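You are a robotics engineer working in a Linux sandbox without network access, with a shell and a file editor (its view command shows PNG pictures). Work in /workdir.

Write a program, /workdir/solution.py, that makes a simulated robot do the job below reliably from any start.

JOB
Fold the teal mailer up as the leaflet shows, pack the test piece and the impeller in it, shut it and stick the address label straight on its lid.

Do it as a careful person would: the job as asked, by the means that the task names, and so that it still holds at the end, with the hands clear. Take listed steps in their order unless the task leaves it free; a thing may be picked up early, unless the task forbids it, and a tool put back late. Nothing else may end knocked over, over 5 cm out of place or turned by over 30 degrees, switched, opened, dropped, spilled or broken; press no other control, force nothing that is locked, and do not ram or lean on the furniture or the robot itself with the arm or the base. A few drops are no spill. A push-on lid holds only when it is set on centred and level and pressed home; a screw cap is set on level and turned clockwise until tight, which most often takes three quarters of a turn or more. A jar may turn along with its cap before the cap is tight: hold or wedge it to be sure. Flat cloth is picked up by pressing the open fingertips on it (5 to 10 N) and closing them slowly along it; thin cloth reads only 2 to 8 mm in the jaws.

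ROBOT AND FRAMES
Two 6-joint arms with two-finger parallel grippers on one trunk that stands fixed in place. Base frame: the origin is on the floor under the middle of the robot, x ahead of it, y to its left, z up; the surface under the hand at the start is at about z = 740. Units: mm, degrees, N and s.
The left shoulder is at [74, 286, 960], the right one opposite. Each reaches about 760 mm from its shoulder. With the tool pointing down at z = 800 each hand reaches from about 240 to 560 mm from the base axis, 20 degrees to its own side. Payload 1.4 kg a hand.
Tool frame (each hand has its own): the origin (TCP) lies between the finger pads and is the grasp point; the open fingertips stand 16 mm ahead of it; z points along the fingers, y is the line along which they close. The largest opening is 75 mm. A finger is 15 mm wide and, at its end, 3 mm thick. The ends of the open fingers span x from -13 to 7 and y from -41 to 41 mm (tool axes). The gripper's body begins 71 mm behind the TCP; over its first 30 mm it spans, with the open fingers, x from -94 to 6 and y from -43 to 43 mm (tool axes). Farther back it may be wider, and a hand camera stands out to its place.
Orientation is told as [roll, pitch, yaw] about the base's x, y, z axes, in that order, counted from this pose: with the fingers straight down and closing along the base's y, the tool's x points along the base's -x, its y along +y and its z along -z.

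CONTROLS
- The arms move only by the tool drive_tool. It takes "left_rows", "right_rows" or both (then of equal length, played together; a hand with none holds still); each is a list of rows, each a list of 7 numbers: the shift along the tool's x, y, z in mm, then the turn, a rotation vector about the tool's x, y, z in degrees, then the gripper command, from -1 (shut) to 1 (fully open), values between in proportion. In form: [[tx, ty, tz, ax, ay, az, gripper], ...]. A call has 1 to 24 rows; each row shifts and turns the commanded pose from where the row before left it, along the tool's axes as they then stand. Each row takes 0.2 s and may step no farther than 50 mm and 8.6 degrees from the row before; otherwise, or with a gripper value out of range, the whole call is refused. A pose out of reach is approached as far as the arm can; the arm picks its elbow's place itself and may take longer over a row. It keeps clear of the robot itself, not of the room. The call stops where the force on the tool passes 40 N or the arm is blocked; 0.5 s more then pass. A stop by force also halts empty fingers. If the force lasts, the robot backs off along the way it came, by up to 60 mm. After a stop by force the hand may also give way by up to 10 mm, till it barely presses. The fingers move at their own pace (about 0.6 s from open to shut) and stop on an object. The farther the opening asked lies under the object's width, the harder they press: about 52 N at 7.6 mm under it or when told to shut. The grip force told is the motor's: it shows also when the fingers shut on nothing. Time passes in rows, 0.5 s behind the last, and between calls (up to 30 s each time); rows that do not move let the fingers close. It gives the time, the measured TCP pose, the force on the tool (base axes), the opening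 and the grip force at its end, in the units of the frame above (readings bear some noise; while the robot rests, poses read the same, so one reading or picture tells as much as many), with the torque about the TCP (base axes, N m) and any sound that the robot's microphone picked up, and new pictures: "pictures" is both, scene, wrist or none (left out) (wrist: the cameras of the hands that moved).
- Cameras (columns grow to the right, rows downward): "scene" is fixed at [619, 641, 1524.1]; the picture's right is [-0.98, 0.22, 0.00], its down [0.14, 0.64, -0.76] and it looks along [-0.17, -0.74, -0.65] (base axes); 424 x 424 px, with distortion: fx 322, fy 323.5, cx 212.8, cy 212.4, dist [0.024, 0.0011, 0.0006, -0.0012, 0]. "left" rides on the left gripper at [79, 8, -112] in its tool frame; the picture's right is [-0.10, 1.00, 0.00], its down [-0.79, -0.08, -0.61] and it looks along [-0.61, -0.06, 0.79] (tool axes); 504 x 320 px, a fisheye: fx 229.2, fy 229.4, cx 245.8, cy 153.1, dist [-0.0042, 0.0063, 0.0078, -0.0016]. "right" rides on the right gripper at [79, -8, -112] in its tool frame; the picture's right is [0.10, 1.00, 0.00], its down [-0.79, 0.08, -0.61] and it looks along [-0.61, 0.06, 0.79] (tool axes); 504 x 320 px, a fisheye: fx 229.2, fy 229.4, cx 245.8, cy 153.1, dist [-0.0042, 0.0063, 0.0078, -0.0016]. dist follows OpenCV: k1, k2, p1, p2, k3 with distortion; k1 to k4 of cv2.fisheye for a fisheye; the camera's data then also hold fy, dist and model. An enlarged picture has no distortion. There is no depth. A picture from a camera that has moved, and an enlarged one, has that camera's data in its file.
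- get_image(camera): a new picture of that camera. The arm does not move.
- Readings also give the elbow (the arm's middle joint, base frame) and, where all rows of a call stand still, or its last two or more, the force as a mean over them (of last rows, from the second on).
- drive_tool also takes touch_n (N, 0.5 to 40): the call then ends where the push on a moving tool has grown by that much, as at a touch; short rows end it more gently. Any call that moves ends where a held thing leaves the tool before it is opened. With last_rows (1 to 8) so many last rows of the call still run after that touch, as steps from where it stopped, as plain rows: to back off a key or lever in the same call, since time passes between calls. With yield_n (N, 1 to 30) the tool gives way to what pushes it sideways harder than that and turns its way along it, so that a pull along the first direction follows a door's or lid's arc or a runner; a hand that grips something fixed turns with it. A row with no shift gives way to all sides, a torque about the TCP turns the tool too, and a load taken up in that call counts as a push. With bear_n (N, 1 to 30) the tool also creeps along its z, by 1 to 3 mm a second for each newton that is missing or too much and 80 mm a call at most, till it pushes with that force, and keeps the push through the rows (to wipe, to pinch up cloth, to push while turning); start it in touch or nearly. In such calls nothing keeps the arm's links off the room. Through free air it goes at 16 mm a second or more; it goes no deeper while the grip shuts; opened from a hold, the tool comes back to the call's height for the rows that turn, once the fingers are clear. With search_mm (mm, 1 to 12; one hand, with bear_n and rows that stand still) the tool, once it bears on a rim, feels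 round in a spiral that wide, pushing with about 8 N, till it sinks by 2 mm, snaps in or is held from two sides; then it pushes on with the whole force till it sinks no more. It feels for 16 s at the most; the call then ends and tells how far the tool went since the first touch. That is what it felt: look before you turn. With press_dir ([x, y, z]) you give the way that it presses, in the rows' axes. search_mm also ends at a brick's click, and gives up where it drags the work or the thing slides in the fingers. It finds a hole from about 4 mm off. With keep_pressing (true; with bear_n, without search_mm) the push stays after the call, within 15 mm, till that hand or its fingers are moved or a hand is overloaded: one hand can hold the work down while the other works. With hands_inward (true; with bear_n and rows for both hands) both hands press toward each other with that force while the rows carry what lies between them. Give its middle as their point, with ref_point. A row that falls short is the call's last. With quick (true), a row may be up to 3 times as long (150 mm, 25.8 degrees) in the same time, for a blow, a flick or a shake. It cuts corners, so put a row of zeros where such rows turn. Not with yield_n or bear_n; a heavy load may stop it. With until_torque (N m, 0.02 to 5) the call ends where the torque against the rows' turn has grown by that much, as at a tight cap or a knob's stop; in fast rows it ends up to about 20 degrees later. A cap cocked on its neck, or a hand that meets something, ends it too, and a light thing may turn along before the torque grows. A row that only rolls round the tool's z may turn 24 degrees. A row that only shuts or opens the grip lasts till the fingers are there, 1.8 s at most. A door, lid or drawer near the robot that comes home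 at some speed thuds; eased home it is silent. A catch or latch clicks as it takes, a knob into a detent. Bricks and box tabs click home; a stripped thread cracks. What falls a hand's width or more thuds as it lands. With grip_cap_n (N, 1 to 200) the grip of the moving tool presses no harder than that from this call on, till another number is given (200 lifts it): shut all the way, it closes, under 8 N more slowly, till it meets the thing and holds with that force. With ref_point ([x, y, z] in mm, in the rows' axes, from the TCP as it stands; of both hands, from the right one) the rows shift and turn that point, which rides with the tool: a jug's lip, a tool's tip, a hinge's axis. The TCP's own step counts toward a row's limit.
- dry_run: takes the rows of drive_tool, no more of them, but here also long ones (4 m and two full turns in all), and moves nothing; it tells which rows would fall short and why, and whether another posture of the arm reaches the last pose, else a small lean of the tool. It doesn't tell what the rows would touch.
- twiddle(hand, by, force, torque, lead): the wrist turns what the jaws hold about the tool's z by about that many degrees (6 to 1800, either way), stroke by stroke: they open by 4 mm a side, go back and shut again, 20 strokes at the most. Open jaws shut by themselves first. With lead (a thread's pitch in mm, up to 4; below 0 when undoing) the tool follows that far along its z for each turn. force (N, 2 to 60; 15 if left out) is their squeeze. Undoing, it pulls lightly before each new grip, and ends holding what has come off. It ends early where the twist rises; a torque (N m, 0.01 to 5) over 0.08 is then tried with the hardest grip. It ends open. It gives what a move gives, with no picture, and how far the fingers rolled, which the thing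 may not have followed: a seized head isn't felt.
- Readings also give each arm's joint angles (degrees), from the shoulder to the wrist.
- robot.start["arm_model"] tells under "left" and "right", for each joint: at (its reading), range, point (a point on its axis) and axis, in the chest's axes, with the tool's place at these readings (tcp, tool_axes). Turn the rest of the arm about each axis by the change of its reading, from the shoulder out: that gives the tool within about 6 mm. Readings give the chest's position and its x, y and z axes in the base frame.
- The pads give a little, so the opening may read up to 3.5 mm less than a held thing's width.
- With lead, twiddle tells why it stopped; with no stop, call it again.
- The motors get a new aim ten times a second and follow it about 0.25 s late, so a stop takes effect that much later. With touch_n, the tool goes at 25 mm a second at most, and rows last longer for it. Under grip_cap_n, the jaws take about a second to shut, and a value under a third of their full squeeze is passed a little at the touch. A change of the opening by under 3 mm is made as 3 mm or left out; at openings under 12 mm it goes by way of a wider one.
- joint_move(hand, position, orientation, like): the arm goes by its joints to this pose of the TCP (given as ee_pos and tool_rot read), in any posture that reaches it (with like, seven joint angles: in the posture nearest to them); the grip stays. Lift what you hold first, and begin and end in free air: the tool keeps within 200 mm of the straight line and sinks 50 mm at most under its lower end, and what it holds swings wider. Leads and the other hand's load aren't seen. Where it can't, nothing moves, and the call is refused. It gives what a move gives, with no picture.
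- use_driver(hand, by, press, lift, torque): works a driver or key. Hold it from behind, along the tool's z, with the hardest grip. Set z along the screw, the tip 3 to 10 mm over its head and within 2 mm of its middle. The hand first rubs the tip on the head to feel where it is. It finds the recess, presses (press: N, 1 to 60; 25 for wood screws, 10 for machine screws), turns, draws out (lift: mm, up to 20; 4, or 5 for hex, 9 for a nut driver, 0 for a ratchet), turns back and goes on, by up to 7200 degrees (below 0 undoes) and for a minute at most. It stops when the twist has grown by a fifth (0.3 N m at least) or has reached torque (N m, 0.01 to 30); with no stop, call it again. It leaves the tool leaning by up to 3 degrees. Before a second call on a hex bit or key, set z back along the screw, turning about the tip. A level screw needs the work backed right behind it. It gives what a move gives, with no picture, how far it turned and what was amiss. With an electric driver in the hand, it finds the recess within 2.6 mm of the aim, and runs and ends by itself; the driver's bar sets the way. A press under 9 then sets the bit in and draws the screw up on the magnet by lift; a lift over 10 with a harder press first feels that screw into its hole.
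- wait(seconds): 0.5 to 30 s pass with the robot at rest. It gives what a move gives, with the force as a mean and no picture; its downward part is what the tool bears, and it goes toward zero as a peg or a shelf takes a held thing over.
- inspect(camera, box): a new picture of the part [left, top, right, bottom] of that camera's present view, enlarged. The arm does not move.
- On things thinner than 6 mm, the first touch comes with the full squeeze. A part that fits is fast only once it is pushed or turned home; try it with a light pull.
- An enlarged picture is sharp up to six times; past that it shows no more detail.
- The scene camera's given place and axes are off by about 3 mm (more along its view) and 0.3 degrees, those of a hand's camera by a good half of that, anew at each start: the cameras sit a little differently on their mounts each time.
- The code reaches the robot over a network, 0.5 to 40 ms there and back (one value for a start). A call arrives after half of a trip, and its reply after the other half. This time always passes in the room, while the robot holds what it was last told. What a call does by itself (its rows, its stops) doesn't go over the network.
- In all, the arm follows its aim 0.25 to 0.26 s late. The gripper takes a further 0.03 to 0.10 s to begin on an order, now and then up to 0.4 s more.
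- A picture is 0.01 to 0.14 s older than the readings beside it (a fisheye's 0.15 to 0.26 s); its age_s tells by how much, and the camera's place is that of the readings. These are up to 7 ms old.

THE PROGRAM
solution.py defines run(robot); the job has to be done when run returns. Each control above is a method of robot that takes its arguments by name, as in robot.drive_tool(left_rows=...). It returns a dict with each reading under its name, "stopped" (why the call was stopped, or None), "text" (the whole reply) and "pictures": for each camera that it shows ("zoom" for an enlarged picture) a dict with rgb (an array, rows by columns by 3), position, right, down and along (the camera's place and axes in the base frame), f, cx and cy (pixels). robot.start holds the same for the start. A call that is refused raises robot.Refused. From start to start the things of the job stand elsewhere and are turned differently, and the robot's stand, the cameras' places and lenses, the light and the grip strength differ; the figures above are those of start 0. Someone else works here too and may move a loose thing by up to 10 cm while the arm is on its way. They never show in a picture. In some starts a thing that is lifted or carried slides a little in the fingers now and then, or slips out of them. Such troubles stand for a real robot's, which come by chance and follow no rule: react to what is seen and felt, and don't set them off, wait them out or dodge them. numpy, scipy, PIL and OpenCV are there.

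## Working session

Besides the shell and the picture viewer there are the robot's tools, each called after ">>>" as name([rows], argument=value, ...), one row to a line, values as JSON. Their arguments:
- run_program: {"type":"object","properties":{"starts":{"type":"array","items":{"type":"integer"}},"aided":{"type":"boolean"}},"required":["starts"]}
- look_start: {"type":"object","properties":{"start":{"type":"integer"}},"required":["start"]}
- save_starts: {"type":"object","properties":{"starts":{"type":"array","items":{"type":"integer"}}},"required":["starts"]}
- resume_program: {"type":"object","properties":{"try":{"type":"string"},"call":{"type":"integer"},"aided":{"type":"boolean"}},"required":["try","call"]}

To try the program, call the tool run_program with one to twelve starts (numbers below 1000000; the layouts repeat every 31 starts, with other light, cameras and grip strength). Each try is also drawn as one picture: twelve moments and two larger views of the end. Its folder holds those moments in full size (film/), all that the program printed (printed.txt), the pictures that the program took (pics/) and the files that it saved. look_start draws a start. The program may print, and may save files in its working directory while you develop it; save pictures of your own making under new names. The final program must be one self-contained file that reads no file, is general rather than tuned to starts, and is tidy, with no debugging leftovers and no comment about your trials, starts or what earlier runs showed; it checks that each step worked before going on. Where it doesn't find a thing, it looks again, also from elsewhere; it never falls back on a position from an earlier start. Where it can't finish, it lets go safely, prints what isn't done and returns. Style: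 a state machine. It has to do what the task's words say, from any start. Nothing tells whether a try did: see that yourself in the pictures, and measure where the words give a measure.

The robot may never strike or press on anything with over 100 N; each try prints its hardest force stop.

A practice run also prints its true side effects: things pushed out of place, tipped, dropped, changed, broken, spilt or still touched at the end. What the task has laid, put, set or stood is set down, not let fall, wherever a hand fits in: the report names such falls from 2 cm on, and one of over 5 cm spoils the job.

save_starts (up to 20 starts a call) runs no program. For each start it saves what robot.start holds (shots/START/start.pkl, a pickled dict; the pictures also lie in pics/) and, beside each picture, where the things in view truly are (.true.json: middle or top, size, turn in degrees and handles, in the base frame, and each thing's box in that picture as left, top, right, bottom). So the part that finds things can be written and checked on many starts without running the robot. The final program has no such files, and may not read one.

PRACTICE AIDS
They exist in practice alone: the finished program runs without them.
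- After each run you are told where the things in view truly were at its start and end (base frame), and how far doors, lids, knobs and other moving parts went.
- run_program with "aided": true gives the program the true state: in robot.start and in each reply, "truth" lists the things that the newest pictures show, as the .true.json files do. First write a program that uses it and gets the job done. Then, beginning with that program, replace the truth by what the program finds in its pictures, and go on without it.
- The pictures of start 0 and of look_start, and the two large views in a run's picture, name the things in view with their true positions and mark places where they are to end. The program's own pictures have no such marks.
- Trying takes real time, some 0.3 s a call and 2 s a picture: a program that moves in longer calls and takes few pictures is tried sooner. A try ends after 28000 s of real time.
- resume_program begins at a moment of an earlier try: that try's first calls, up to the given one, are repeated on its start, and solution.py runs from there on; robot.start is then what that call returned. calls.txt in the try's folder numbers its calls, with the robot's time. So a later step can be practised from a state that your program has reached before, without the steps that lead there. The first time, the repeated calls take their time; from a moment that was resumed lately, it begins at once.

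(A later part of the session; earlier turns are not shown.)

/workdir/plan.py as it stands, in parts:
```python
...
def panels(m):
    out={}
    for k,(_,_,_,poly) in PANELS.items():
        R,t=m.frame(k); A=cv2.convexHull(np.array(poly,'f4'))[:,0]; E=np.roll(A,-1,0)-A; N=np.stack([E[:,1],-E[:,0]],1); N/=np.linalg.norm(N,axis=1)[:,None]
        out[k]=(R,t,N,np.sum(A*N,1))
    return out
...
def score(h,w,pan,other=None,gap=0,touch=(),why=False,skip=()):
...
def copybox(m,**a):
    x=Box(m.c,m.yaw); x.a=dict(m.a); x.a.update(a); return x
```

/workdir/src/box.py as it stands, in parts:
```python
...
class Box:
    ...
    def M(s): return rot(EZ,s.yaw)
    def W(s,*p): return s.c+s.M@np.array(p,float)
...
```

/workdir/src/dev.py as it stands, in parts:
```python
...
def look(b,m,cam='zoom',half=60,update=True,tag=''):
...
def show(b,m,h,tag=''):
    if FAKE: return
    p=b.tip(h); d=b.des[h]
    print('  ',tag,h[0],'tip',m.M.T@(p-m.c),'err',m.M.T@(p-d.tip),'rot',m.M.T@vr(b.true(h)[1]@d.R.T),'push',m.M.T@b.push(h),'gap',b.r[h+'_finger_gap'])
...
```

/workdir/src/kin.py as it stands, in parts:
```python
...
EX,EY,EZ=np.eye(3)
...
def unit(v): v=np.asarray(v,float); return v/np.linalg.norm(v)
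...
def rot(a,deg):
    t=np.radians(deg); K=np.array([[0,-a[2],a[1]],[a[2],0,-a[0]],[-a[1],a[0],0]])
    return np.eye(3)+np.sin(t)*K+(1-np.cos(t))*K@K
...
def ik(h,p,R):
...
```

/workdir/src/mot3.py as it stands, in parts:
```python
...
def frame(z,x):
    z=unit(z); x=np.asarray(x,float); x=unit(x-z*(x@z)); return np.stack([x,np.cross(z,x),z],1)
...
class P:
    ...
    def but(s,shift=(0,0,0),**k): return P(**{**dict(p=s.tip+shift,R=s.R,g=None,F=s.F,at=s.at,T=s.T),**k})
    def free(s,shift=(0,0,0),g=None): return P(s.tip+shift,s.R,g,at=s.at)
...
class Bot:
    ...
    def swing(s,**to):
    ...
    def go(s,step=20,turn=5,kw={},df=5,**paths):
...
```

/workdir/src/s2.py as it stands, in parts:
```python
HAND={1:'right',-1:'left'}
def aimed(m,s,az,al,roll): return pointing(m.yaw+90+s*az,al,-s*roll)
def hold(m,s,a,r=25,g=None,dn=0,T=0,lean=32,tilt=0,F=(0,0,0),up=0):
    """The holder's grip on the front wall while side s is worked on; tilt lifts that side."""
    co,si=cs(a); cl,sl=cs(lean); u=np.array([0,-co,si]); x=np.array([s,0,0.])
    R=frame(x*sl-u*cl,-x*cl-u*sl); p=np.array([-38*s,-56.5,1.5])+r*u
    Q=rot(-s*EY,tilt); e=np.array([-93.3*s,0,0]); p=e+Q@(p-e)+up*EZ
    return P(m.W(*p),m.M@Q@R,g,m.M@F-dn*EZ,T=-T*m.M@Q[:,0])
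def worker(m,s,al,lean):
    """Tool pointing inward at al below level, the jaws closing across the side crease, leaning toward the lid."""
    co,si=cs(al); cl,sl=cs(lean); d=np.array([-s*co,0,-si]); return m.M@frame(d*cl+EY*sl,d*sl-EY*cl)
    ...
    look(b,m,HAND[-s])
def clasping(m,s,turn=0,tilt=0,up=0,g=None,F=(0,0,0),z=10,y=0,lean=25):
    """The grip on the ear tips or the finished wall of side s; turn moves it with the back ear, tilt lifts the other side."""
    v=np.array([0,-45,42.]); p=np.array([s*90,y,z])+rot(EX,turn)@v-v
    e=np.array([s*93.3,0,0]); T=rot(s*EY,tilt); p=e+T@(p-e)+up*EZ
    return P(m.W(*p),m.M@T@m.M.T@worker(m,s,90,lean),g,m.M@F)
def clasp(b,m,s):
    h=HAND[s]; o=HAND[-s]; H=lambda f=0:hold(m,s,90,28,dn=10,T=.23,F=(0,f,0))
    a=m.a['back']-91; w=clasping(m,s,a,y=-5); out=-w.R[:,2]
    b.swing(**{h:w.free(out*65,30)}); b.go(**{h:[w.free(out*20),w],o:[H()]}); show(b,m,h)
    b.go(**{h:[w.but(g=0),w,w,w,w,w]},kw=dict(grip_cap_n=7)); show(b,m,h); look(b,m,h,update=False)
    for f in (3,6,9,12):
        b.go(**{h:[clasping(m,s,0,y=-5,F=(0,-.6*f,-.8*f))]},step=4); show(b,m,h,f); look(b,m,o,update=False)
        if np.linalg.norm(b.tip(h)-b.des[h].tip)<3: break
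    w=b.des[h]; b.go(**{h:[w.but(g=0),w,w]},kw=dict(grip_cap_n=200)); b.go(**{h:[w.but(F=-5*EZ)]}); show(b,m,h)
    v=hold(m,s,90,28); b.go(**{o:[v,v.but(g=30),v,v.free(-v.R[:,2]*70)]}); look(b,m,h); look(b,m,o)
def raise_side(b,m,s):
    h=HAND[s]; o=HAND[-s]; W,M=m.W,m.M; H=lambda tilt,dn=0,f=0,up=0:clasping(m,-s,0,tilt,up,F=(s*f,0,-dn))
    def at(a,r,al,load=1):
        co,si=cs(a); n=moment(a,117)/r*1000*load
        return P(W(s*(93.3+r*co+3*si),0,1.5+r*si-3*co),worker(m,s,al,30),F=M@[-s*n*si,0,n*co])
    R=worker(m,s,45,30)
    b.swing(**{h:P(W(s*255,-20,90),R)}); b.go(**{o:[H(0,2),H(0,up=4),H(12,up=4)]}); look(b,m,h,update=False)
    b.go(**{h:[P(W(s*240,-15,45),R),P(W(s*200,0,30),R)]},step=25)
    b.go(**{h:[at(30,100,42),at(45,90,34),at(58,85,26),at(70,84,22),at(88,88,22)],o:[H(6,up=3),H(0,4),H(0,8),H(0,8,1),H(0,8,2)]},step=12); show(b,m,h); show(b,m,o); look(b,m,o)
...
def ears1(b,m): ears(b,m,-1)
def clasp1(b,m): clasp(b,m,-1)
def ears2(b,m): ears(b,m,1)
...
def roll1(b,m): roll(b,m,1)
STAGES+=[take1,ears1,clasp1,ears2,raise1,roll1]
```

```bash
cd /workdir && cat > /tmp/p3.py <<'E'
exec(open('plan.py').read())
for s in (-1,1):
  m=Box((420,60),-90); m.a.update(front=90,back=86); h=HAND[s]; o=HAND[-s]
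  w=hold(m,s,88); other=(ik(o,w.p,w.R),3)
  m.a.update({'fear'+SIGN[s]:96,'bear'+SIGN[s]:96})
  way=[]
  for a,off in ((55,10),(75,5),(92,5)):
    x=copybox(m,back=a); R,t=x.frame('back'); p=R@[s*74,56.5+44,1.5-off]+t
    way.append((a,(lambda p:lambda R:P(p,R))(p),x,other,0,('back',)))
  G=list(itertools.product(range(60,131,10),range(15,66,10),range(65,281,15))); Rs=[aimed(m,s,*x) for x in G]; S=[]
  for lab,mk,mm,other,gap,touch in way:
    pan=panels(mm); sc=np.array([score(h,mk(R),pan,other,gap,touch) for R in Rs]); S.append(sc)
    print(lab,' | '.join(f'{G[i]} {sc[i]:.0f}' for i in np.argsort(-sc)[:6]))
  S=np.array(S); c=S.min(0)
  for i in np.argsort(-c)[:5]: print('const',G[i],S[:,i].round())
E
python3 /tmp/p3.py
```

```text
55 (90, 25, 200) 1 | (80, 25, 215) -2 | (100, 35, 185) -4 | (80, 35, 230) -4 | (70, 15, 230) -4 | (110, 45, 185) -4
75 (80, 25, 200) -3 | (90, 25, 170) -4 | (70, 15, 215) -5 | (70, 25, 215) -5 | (100, 55, 110) -5 | (80, 35, 215) -5
92 (110, 45, 80) 7 | (120, 65, 65) 6 | (110, 45, 65) 5 | (100, 25, 80) 4 | (100, 35, 80) 4 | (110, 55, 80) 3
const (70, 15, 230) [-4. -5. -3.]
const (100, 25, 185) [-6. -6. -1.]
const (80, 25, 230) [-5. -6. -6.]
const (90, 25, 200) [ 1. -7. -7.]
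const (80, 25, 215) [-2. -5. -7.]
55 (90, 25, 200) 1 | (110, 35, 185) 0 | (110, 35, 200) -0 | (90, 35, 215) -2 | (80, 25, 215) -2 | (100, 35, 200) -2
75 (100, 35, 215) 2 | (100, 25, 200) -0 | (100, 25, 215) -0 | (90, 15, 230) -1 | (110, 25, 170) -2 | (90, 15, 245) -2
92 (100, 15, 80) 6 | (110, 45, 65) 5 | (110, 25, 155) 4 | (100, 25, 80) 4 | (100, 35, 80) 4 | (90, 15, 245) 3
const (90, 25, 215) [-5. -3. -2.]
const (100, 25, 200) [-5. -0. -3.]
const (70, 15, 230) [-4. -5. -3.]
const (90, 15, 245) [-6. -2.  3.]
const (100, 25, 215) [-6. -0. -4.]
```

```bash
cd /workdir && python3 - <<'E'
s=open('src/s2.py').read()
old=s[s.index("def clasp(b"):s.index("def raise_side(")]
new='''def upright(b,m,s):
    h=HAND[s]; o=HAND[-s]; H=lambda f=0:hold(m,s,90,28,dn=10,T=.23,F=(0,f,0))
    def at(a,f=0):
        Q=rot(EX,a-90); c=np.array([0,56.5,1.5]); u=Q@(np.array([s*89,18,33])-c)
        return P(m.W(*c+u),m.M@Q@m.M.T@worker(m,s,90,33),F=f*m.M@unit(np.cross(EX,u)))
    a=m.a['back']; w=at(a); out=-w.R[:,2]
    b.swing(**{h:w.free(out*65,34)}); b.go(**{h:[w.free(out*20),w,w.but(g=0),w,w],o:[H()]}); show(b,m,h)
    b.go(**{h:[at(x,3) for x in np.linspace(a,93,5)[1:]]+[at(93,5)]},step=7); show(b,m,h); look(b,m,o,update=False)
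    w=at(90); b.go(**{h:[w,w.but(g=26),w,w.free(-w.R[:,2]*12)]}); look(b,m,o)
def clasp(b,m,s):
    h=HAND[s]; o=HAND[-s]
    a=m.a['back']-91; w=clasping(m,s,a,y=-3,z=14)
    b.go(**{h:[w.free((0,0,20)),w]}); show(b,m,h)
    b.go(**{h:[w.but(g=0),w,w,w,w,w]},kw=dict(grip_cap_n=7)); show(b,m,h); look(b,m,h,update=False)
    for f in (3,6):
        b.go(**{h:[clasping(m,s,1,y=-3,z=14,F=(0,-.3*f,-.95*f))]},step=4); show(b,m,h,f); look(b,m,o,update=False)
    w=b.des[h]; b.go(**{h:[w.but(g=0),w,w]},kw=dict(grip_cap_n=200)); b.go(**{h:[w.but(F=-5*EZ)]}); show(b,m,h)
    v=hold(m,s,90,28); b.go(**{o:[v,v.but(g=30),v,v.free(-v.R[:,2]*70)]}); look(b,m,h)
'''
s=s.replace(old,new).replace("def clasp1(b,m): clasp(b,m,-1)","def upright1(b,m): upright(b,m,-1)\ndef clasp1(b,m): clasp(b,m,-1)").replace("ears1,clasp1","ears1,upright1,clasp1")
s=s.replace("z=10,y=0,lean=25","z=14,y=-3,lean=25")
open('src/s2.py','w').write(s)
E
python3 dv.py s1,s2 046:ears1 | head -12
```

```text
resume runs/046_start22 call 66
  ~ left lid:edge-4 flap:fore+5 bear-:fing+6 wing-:edge-4 | upright b.swing(**{h:w.free(out*65,34)}); b.go(**{h:[w.free(out*20),
  ~ right fear+:rail-1 | upright b.swing(**{h:w.free(out*65,34)}); b.go(**{h:[w.free(out*20),
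  ~ left lid:edge+2 fear-:fing-4 wing-:edge+2 | upright b.go(**{h:[at(x,3) for x in np.linspace(a,93,5)[1:]]+[at(93,
  ~ left fear-:fing-4 bear-:edge+6 | upright w=at(90); b.go(**{h:[w,w.but(g=26),w,w.free(-w.R[:,2]*12)]})
== mark upright1 call 70
  ~ left fear-:fing+4 | clasp b.go(**{h:[w.but(g=0),w,w,w,w,w]},kw=dict(grip_cap_n=7)); sh
  ~ left fear-:fing-2 bear-:edge+5 | clasp b.go(**{h:[clasping(m,s,1,y=-3,z=14,F=(0,-.3*f,-.95*f))]},st
  ~ left fear-:fing-4 | clasp b.go(**{h:[clasping(m,s,1,y=-3,z=14,F=(0,-.3*f,-.95*f))]},st
  ~ left fear-:fing-4 | clasp w=b.des[h]; b.go(**{h:[w.but(g=0),w,w]},kw=dict(grip_cap_n=2
  ~ left fear-:fing-3 bear-:edge+7 | clasp w=b.des[h]; b.go(**{h:[w.but(g=0),w,w]},kw=dict(grip_cap_n=2
  ~ right fear+:fing-3 | clasp v=hold(m,s,90,28); b.go(**{o:[v,v.but(g=30),v,v.free(-v.R[:,
```

```bash
cd /workdir && sed -i 's/np.array(\[s\*89,18,33\])/np.array([s*89,18,36])/; s/worker(m,s,90,33)/worker(m,s,90,41)/' src/s2.py && python3 dv.py s1,s2 046:ears1 | head -6
```

```text
resume runs/046_start22 call 66
  ~ left lid:edge+3 bear-:fing+7 wing-:edge+3 | upright b.swing(**{h:w.free(out*65,34)}); b.go(**{h:[w.free(out*20),
  ~ right fear+:rail-1 | upright b.swing(**{h:w.free(out*65,34)}); b.go(**{h:[w.free(out*20),
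  ~ left fear-:fing-4 | upright b.go(**{h:[at(x,3) for x in np.linspace(a,93,5)[1:]]+[at(93,
  ~ left fear-:fing-3 | upright w=at(90); b.go(**{h:[w,w.but(g=26),w,w.free(-w.R[:,2]*12)]})
== mark upright1 call 70
```

>>> resume_program(try="runs/046_start22", call=66, aided=true)

```text
start 22: the program ran to its end; ended at 214 s after 41 calls; force stops 0; side effects: sp box left front ear is still touched; sp box left back ear is still touched; picture: runs/047_start22/film.png
truly, at the start (base frame, mm): teal mailer middle [433.0, -12.0, 741.0], turned -180.0 degrees; test piece middle [264.0, 212.0, 749.0], turned 80.0 degrees; teal mailer inside top [433.0, -16.0, 743.0], turned -180.0 degrees; impeller middle [492.0, 318.0, 749.0], turned -51.0 degrees; address label middle [363.0, -390.0, 815.0], turned -90.0 degrees; teal mailer right lid wing middle [328.0, -187.0, 741.0], turned to 0.0 degrees (shut 90.0, open 0.0); teal mailer lid middle [433.0, -187.0, 741.0], turned to -0.0 degrees (shut 90.0, open 0.0); teal mailer right back ear middle [318.0, -99.0, 741.0], turned to 0.0 degrees (shut 90.0, open 0.0); teal mailer back wall middle [433.0, -100.0, 741.0], turned to -0.0 degrees (shut 90.0, open 0.0); teal mailer tuck flap middle [433.0, -269.0, 741.0], turned to -0.0 degrees (shut 90.0, open 0.0); teal mailer right outer wall middle [308.0, -12.0, 741.0], turned to -0.0 degrees (shut 90.0, open 0.0); teal mailer left lid wing middle [538.0, -187.0, 741.0], turned to 0.0 degrees (shut 90.0, open 0.0); teal mailer right front ear middle [318.0, 74.0, 741.0], turned to -0.0 degrees (shut 90.0, open 0.0); label feeder middle [401.0, -390.0, 777.0], turned -90.0 degrees; teal mailer right wall top middle [273.0, -12.0, 741.0], turned to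 0.0 degrees (shut 90.0, open 0.0); teal mailer right inner wall middle [239.0, -12.0, 741.0], turned to 0.0 degrees (shut 90.0, open 0.0)
truly, at the end (base frame, mm): teal mailer middle [429.0, 62.0, 743.0], turned -88.0 degrees; test piece middle [425.0, 478.0, 749.0], turned -169.0 degrees; impeller middle [518.0, 448.0, 749.0], turned 10.0 degrees; teal mailer right inner wall middle [433.0, -25.0, 777.0], turned to 102.7 degrees (shut 90.0, open 0.0); teal mailer right outer wall middle [433.0, -32.0, 775.0], turned to 89.7 degrees (shut 90.0, open 0.0); teal mailer right front ear middle [400.0, -30.0, 774.0], turned to 89.5 degrees (shut 90.0, open 0.0); teal mailer left front ear middle [393.0, 150.0, 773.0], turned to 91.1 degrees (shut 90.0, open 0.0); teal mailer right wall top middle [433.0, -28.0, 807.0], turned to 76.5 degrees (shut 90.0, open 0.0); teal mailer left back ear middle [459.0, 152.0, 775.0], turned to 91.5 degrees (shut 90.0, open 0.0); teal mailer left outer wall middle [424.0, 186.0, 742.0], turned to 0.8 degrees (shut 90.0, open 0.0); teal mailer left wall top middle [422.0, 221.0, 743.0], turned to 1.0 degrees (shut 90.0, open 0.0); teal mailer front wall middle [372.0, 59.0, 773.0], turned to 88.1 degrees (shut 90.0, open 0.0); teal mailer left inner wall middle [421.0, 255.0, 744.0], turned to 0.5 degrees (shut 90.0, open 0.0); teal mailer back wall middle [488.0, 64.0, 775.0], turned to 85.4 degrees (shut 90.0, open 0.0); teal mailer right lid wing middle [499.0, -40.0, 862.0], turned to -1.4 degrees (shut 90.0, open 0.0); teal mailer left lid wing middle [490.0, 170.0, 861.0], turned to 0.1 degrees (shut 90.0, open 0.0)
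truly, parts that move: teal mailer right lid wing turns from 90 (shut) to 0 (open) degrees: 0 at the start, -1.4 to 0.3 on the way, -1.4 at the end; teal mailer lid turns from 90 (shut) to 0 (open) degrees: -0 at the start, -0.4 to -0 on the way, -0.4 at the end; teal mailer right back ear turns from 90 (shut) to 0 (open) degrees: 0 at the start, -7.7 to 172 on the way, 89.5 at the end; teal mailer back wall turns from 90 (shut) to 0 (open) degrees: -0 at the start, -0 to 92.4 on the way, 85.4 at the end; teal mailer tuck flap turns from 90 (shut) to 0 (open) degrees: -0 at the start, -0 to -0 on the way, -0 at the end; teal mailer right outer wall turns from 90 (shut) to 0 (open) degrees: -0 at the start, -0 to 90.4 on the way, 89.7 at the end; teal mailer left lid wing turns from 90 (shut) to 0 (open) degrees: 0 at the start, 0 to 0.1 on the way, 0.1 at the end; teal mailer right front ear turns from 90 (shut) to 0 (open) degrees: -0 at the start, -0 to 159.3 on the way, 89.5 at the end
1 -1.5 -6.8] gap 2.8
  t=161 box [420.0, 53.0, 741.0] -92.0 tilt 0 front=91 back=86 bear+=-8 fear-=91 bear-=91
    l tip [-89.3  -0.7  14.4] err [0.7 3.  1.2] rot [ 0.5  0.2 -0. ] push [ 0.2  0.1 -5.9] gap 2.0
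  t=166 box [420.0, 53.0, 741.0] -92.0 tilt 0 front=91 back=86 fear-=90 bear-=90
== mark clasp1 call 83
    r tip [ 50.7 -33.6  26. ] err [-3.2 -1.5  4.9] rot [-0.5  1.1  0.6] push [-2.2 -1.8 -1.8] gap 0.0
  t=178 box [421.0, 55.0, 741.0] -91.0 tilt 0 front=91 back=86 fear+=159 bear+=-8 fear-=92 bear-=92
    r tip [48.6 53.3 30.1] err [-0.9 10.5  7.5] rot [ 1.9  0.5 -1. ] push [-0.3  1.3  0.5] gap 0.0
  t=194 box [422.0, 55.0, 741.0] -90.0 tilt 0 front=91 back=86 fear+=92 bear+=172 wing+=-1 fear-=91 bear-=92
  t=196 box [422.0, 55.0, 741.0] -91.0 tilt 0 front=91 fear+=82 bear+=97 wing+=-1 fear-=91 bear-=92
== mark ears2 call 95
  t=201 box [422.0, 57.0, 763.0] -90.0 tilt 12 front=91 back=86 fear-=91 bear-=91 outer-=10 top-=1
    r tip [95.9 -0.9 92.1] err [-3.4 -0.9  2.8] rot [0.3 0.2 0.4] push [ 0.4 -0.8  0.7] gap 0.0
    l tip [-91.9  -0.6  14.9] err [-1.9  2.4  0.9] rot [0.  0.4 0.6] push [ 2.5  0.4 -9.1] gap 2.0
  t=206 box [425.0, 60.0, 741.0] -89.0 tilt 0 front=90 fear+=89 bear+=97 outer+=83 top+=11 inner+=4 wing+=-1 fear-=92 bear-=92 outer-=1 top-=1
== mark raise1 call 101
    r tip [90.2  3.1 43.1] err [-5.8  3.1  3.1] rot [ 0.7  1.8 -0.1] push [-1.1 -0.8 -1.8] gap 47.6
  t=211 box [427.0, 62.0, 741.0] -87.0 tilt 0 front=90 back=86 fear+=92 bear+=95 outer+=90 top+=94 inner+=26 wing+=-1 fear-=93 bear-=93 outer-=1 top-=1
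    r tip [90.3  0.6 23.5] err [-5.7  0.6 -1.5] rot [0.4 1.  0.3] push [ 0.9 -0.5 -2.4] gap 36.0
  t=212 box [427.0, 63.0, 741.0] -87.0 tilt 0 front=90 back=86 fear+=92 bear+=92 outer+=90 top+=96 inner+=52 fear-=92 bear-=93 outer-=1 top-=1
do: f(b,m); mark(b,m,f.__name__)
                   ~^^^^^
  File "solution.py", line 416, in roll1
    def roll1(b,m): roll(b,m,1)
                    ~~~~^^^^^^^
  File "solution.py", line 408, in roll
    b.go(**{h:[at(90,24,25,0,3),at(90,16,25,0,2),at(90,12,25,0,0),at(90,12,25,0,0)]}); show(b,m,h); look(b,m,o,update=False)
    ~~~~^^^^^^^^^^^^^^^^^^^^^^^^^^^^^^^^^^^^^^^^^^^^^^^^^^^^^^^^^^^^^^^^^^^^^^^^^^^^^
  File "solution.py", line 155, in go
    return s.play(seq,kw)
           ~~~~~~^^^^^^^^
  File "solution.py", line 174, in play
    raise RuntimeError(str(bad))
RuntimeError: ['stopped in row 4 (right hand): the held thing left the tool; the commanded pose is now the measured one']
```

```bash
cd /workdir && head -22 runs/047_start22/printed.txt; grep -n -i "sound\|click" -r runs/047_start22/*.txt | head; tail -5 runs/047_start22/calls.txt | cut -c1-200; ls runs/047_start22/film
```

```text
    l tip [-90.   38.7  49. ] err [-1.   0.4 -0.9] rot [-0.1  0.6  0.2] push [ 0.2  0.2 -0.4] gap 2.0
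    l tip [-87.8  17.9  34.5] err [1.2 1.7 0.6] rot [ 0.1  0.1 -0. ] push [ 0.  -2.8 -4.3] gap 2.0
  t=152 box [421.0, 53.0, 742.0] -92.0 tilt 0 front=91 back=92 fear-=96 bear-=90
  t=154 box [420.0, 53.0, 741.0] -92.0 tilt 0 front=91 back=84 fear-=96 bear-=90
== mark upright1 call 72
    l tip [-89.6  -0.4  17. ] err [ 0.4 -2.5 -1.8] rot [-0.1 -0.3 -0.2] push [-0.5 -0.8  2.1] gap 26.0
    l tip [-90.4  -1.5  15.4] err [-0.4 -3.5 -3.5] rot [-0.4 -0.3 -0.1] push [-0.6 -1.1  3.1] gap 2.8
  t=159 box [420.0, 53.0, 741.0] -92.0 tilt 0 front=91 back=84 bear+=-8 fear-=92 bear-=91
   3 l tip [-89.3  -0.6  14.8] err [0.7 3.1 1.6] rot [ 0.2 -0.  -0. ] push [ 0.3 -0.3 -4.4] gap 2.8
  t=160 box [420.0, 53.0, 741.0] -92.0 tilt 0 front=91 back=85 bear+=-8 fear-=91 bear-=91
   6 l tip [-88.6  -0.7  14.5] err [1.4 3.1 1.3] rot [ 0.3 -0.1 -0.1] push [ 0.1 -1.5 -6.8] gap 2.8
  t=161 box [420.0, 53.0, 741.0] -92.0 tilt 0 front=91 back=86 bear+=-8 fear-=91 bear-=91
    l tip [-89.3  -0.7  14.4] err [0.7 3.  1.2] rot [ 0.5  0.2 -0. ] push [ 0.2  0.1 -5.9] gap 2.0
  t=166 box [420.0, 53.0, 741.0] -92.0 tilt 0 front=91 back=86 fear-=90 bear-=90
== mark clasp1 call 83
    r tip [ 50.7 -33.6  26. ] err [-3.2 -1.5  4.9] rot [-0.5  1.1  0.6] push [-2.2 -1.8 -1.8] gap 0.0
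  t=178 box [421.0, 55.0, 741.0] -91.0 tilt 0 front=91 back=86 fear+=159 bear+=-8 fear-=92 bear-=92
    r tip [48.6 53.3 30.1] err [-0.9 10.5  7.5] rot [ 1.9  0.5 -1. ] push [-0.3  1.3  0.5] gap 0.0
  t=194 box [422.0, 55.0, 741.0] -90.0 tilt 0 front=91 back=86 fear+=92 bear+=172 wing+=-1 fear-=91 bear-=92
  t=196 box [422.0, 55.0, 741.0] -91.0 tilt 0 front=91 fear+=82 bear+=97 wing+=-1 fear-=91 bear-=92
== mark ears2 call 95
  t=201 box [422.0, 57.0, 763.0] -90.0 tilt 12 front=91 back=86 fear-=91 bear-=91 outer-=10 top-=1
103 211.0 s drive_tool
104 211.1 s get_image
105 212.2 s drive_tool
106 212.2 s get_image
107 213.9 s drive_tool
00_114s.png
01_121s.png
02_129s.png
03_138s.png
04_147s.png
05_156s.png
06_166s.png
07_175s.png
08_186s.png
09_196s.png
10_206s.png
11_214s.png
```

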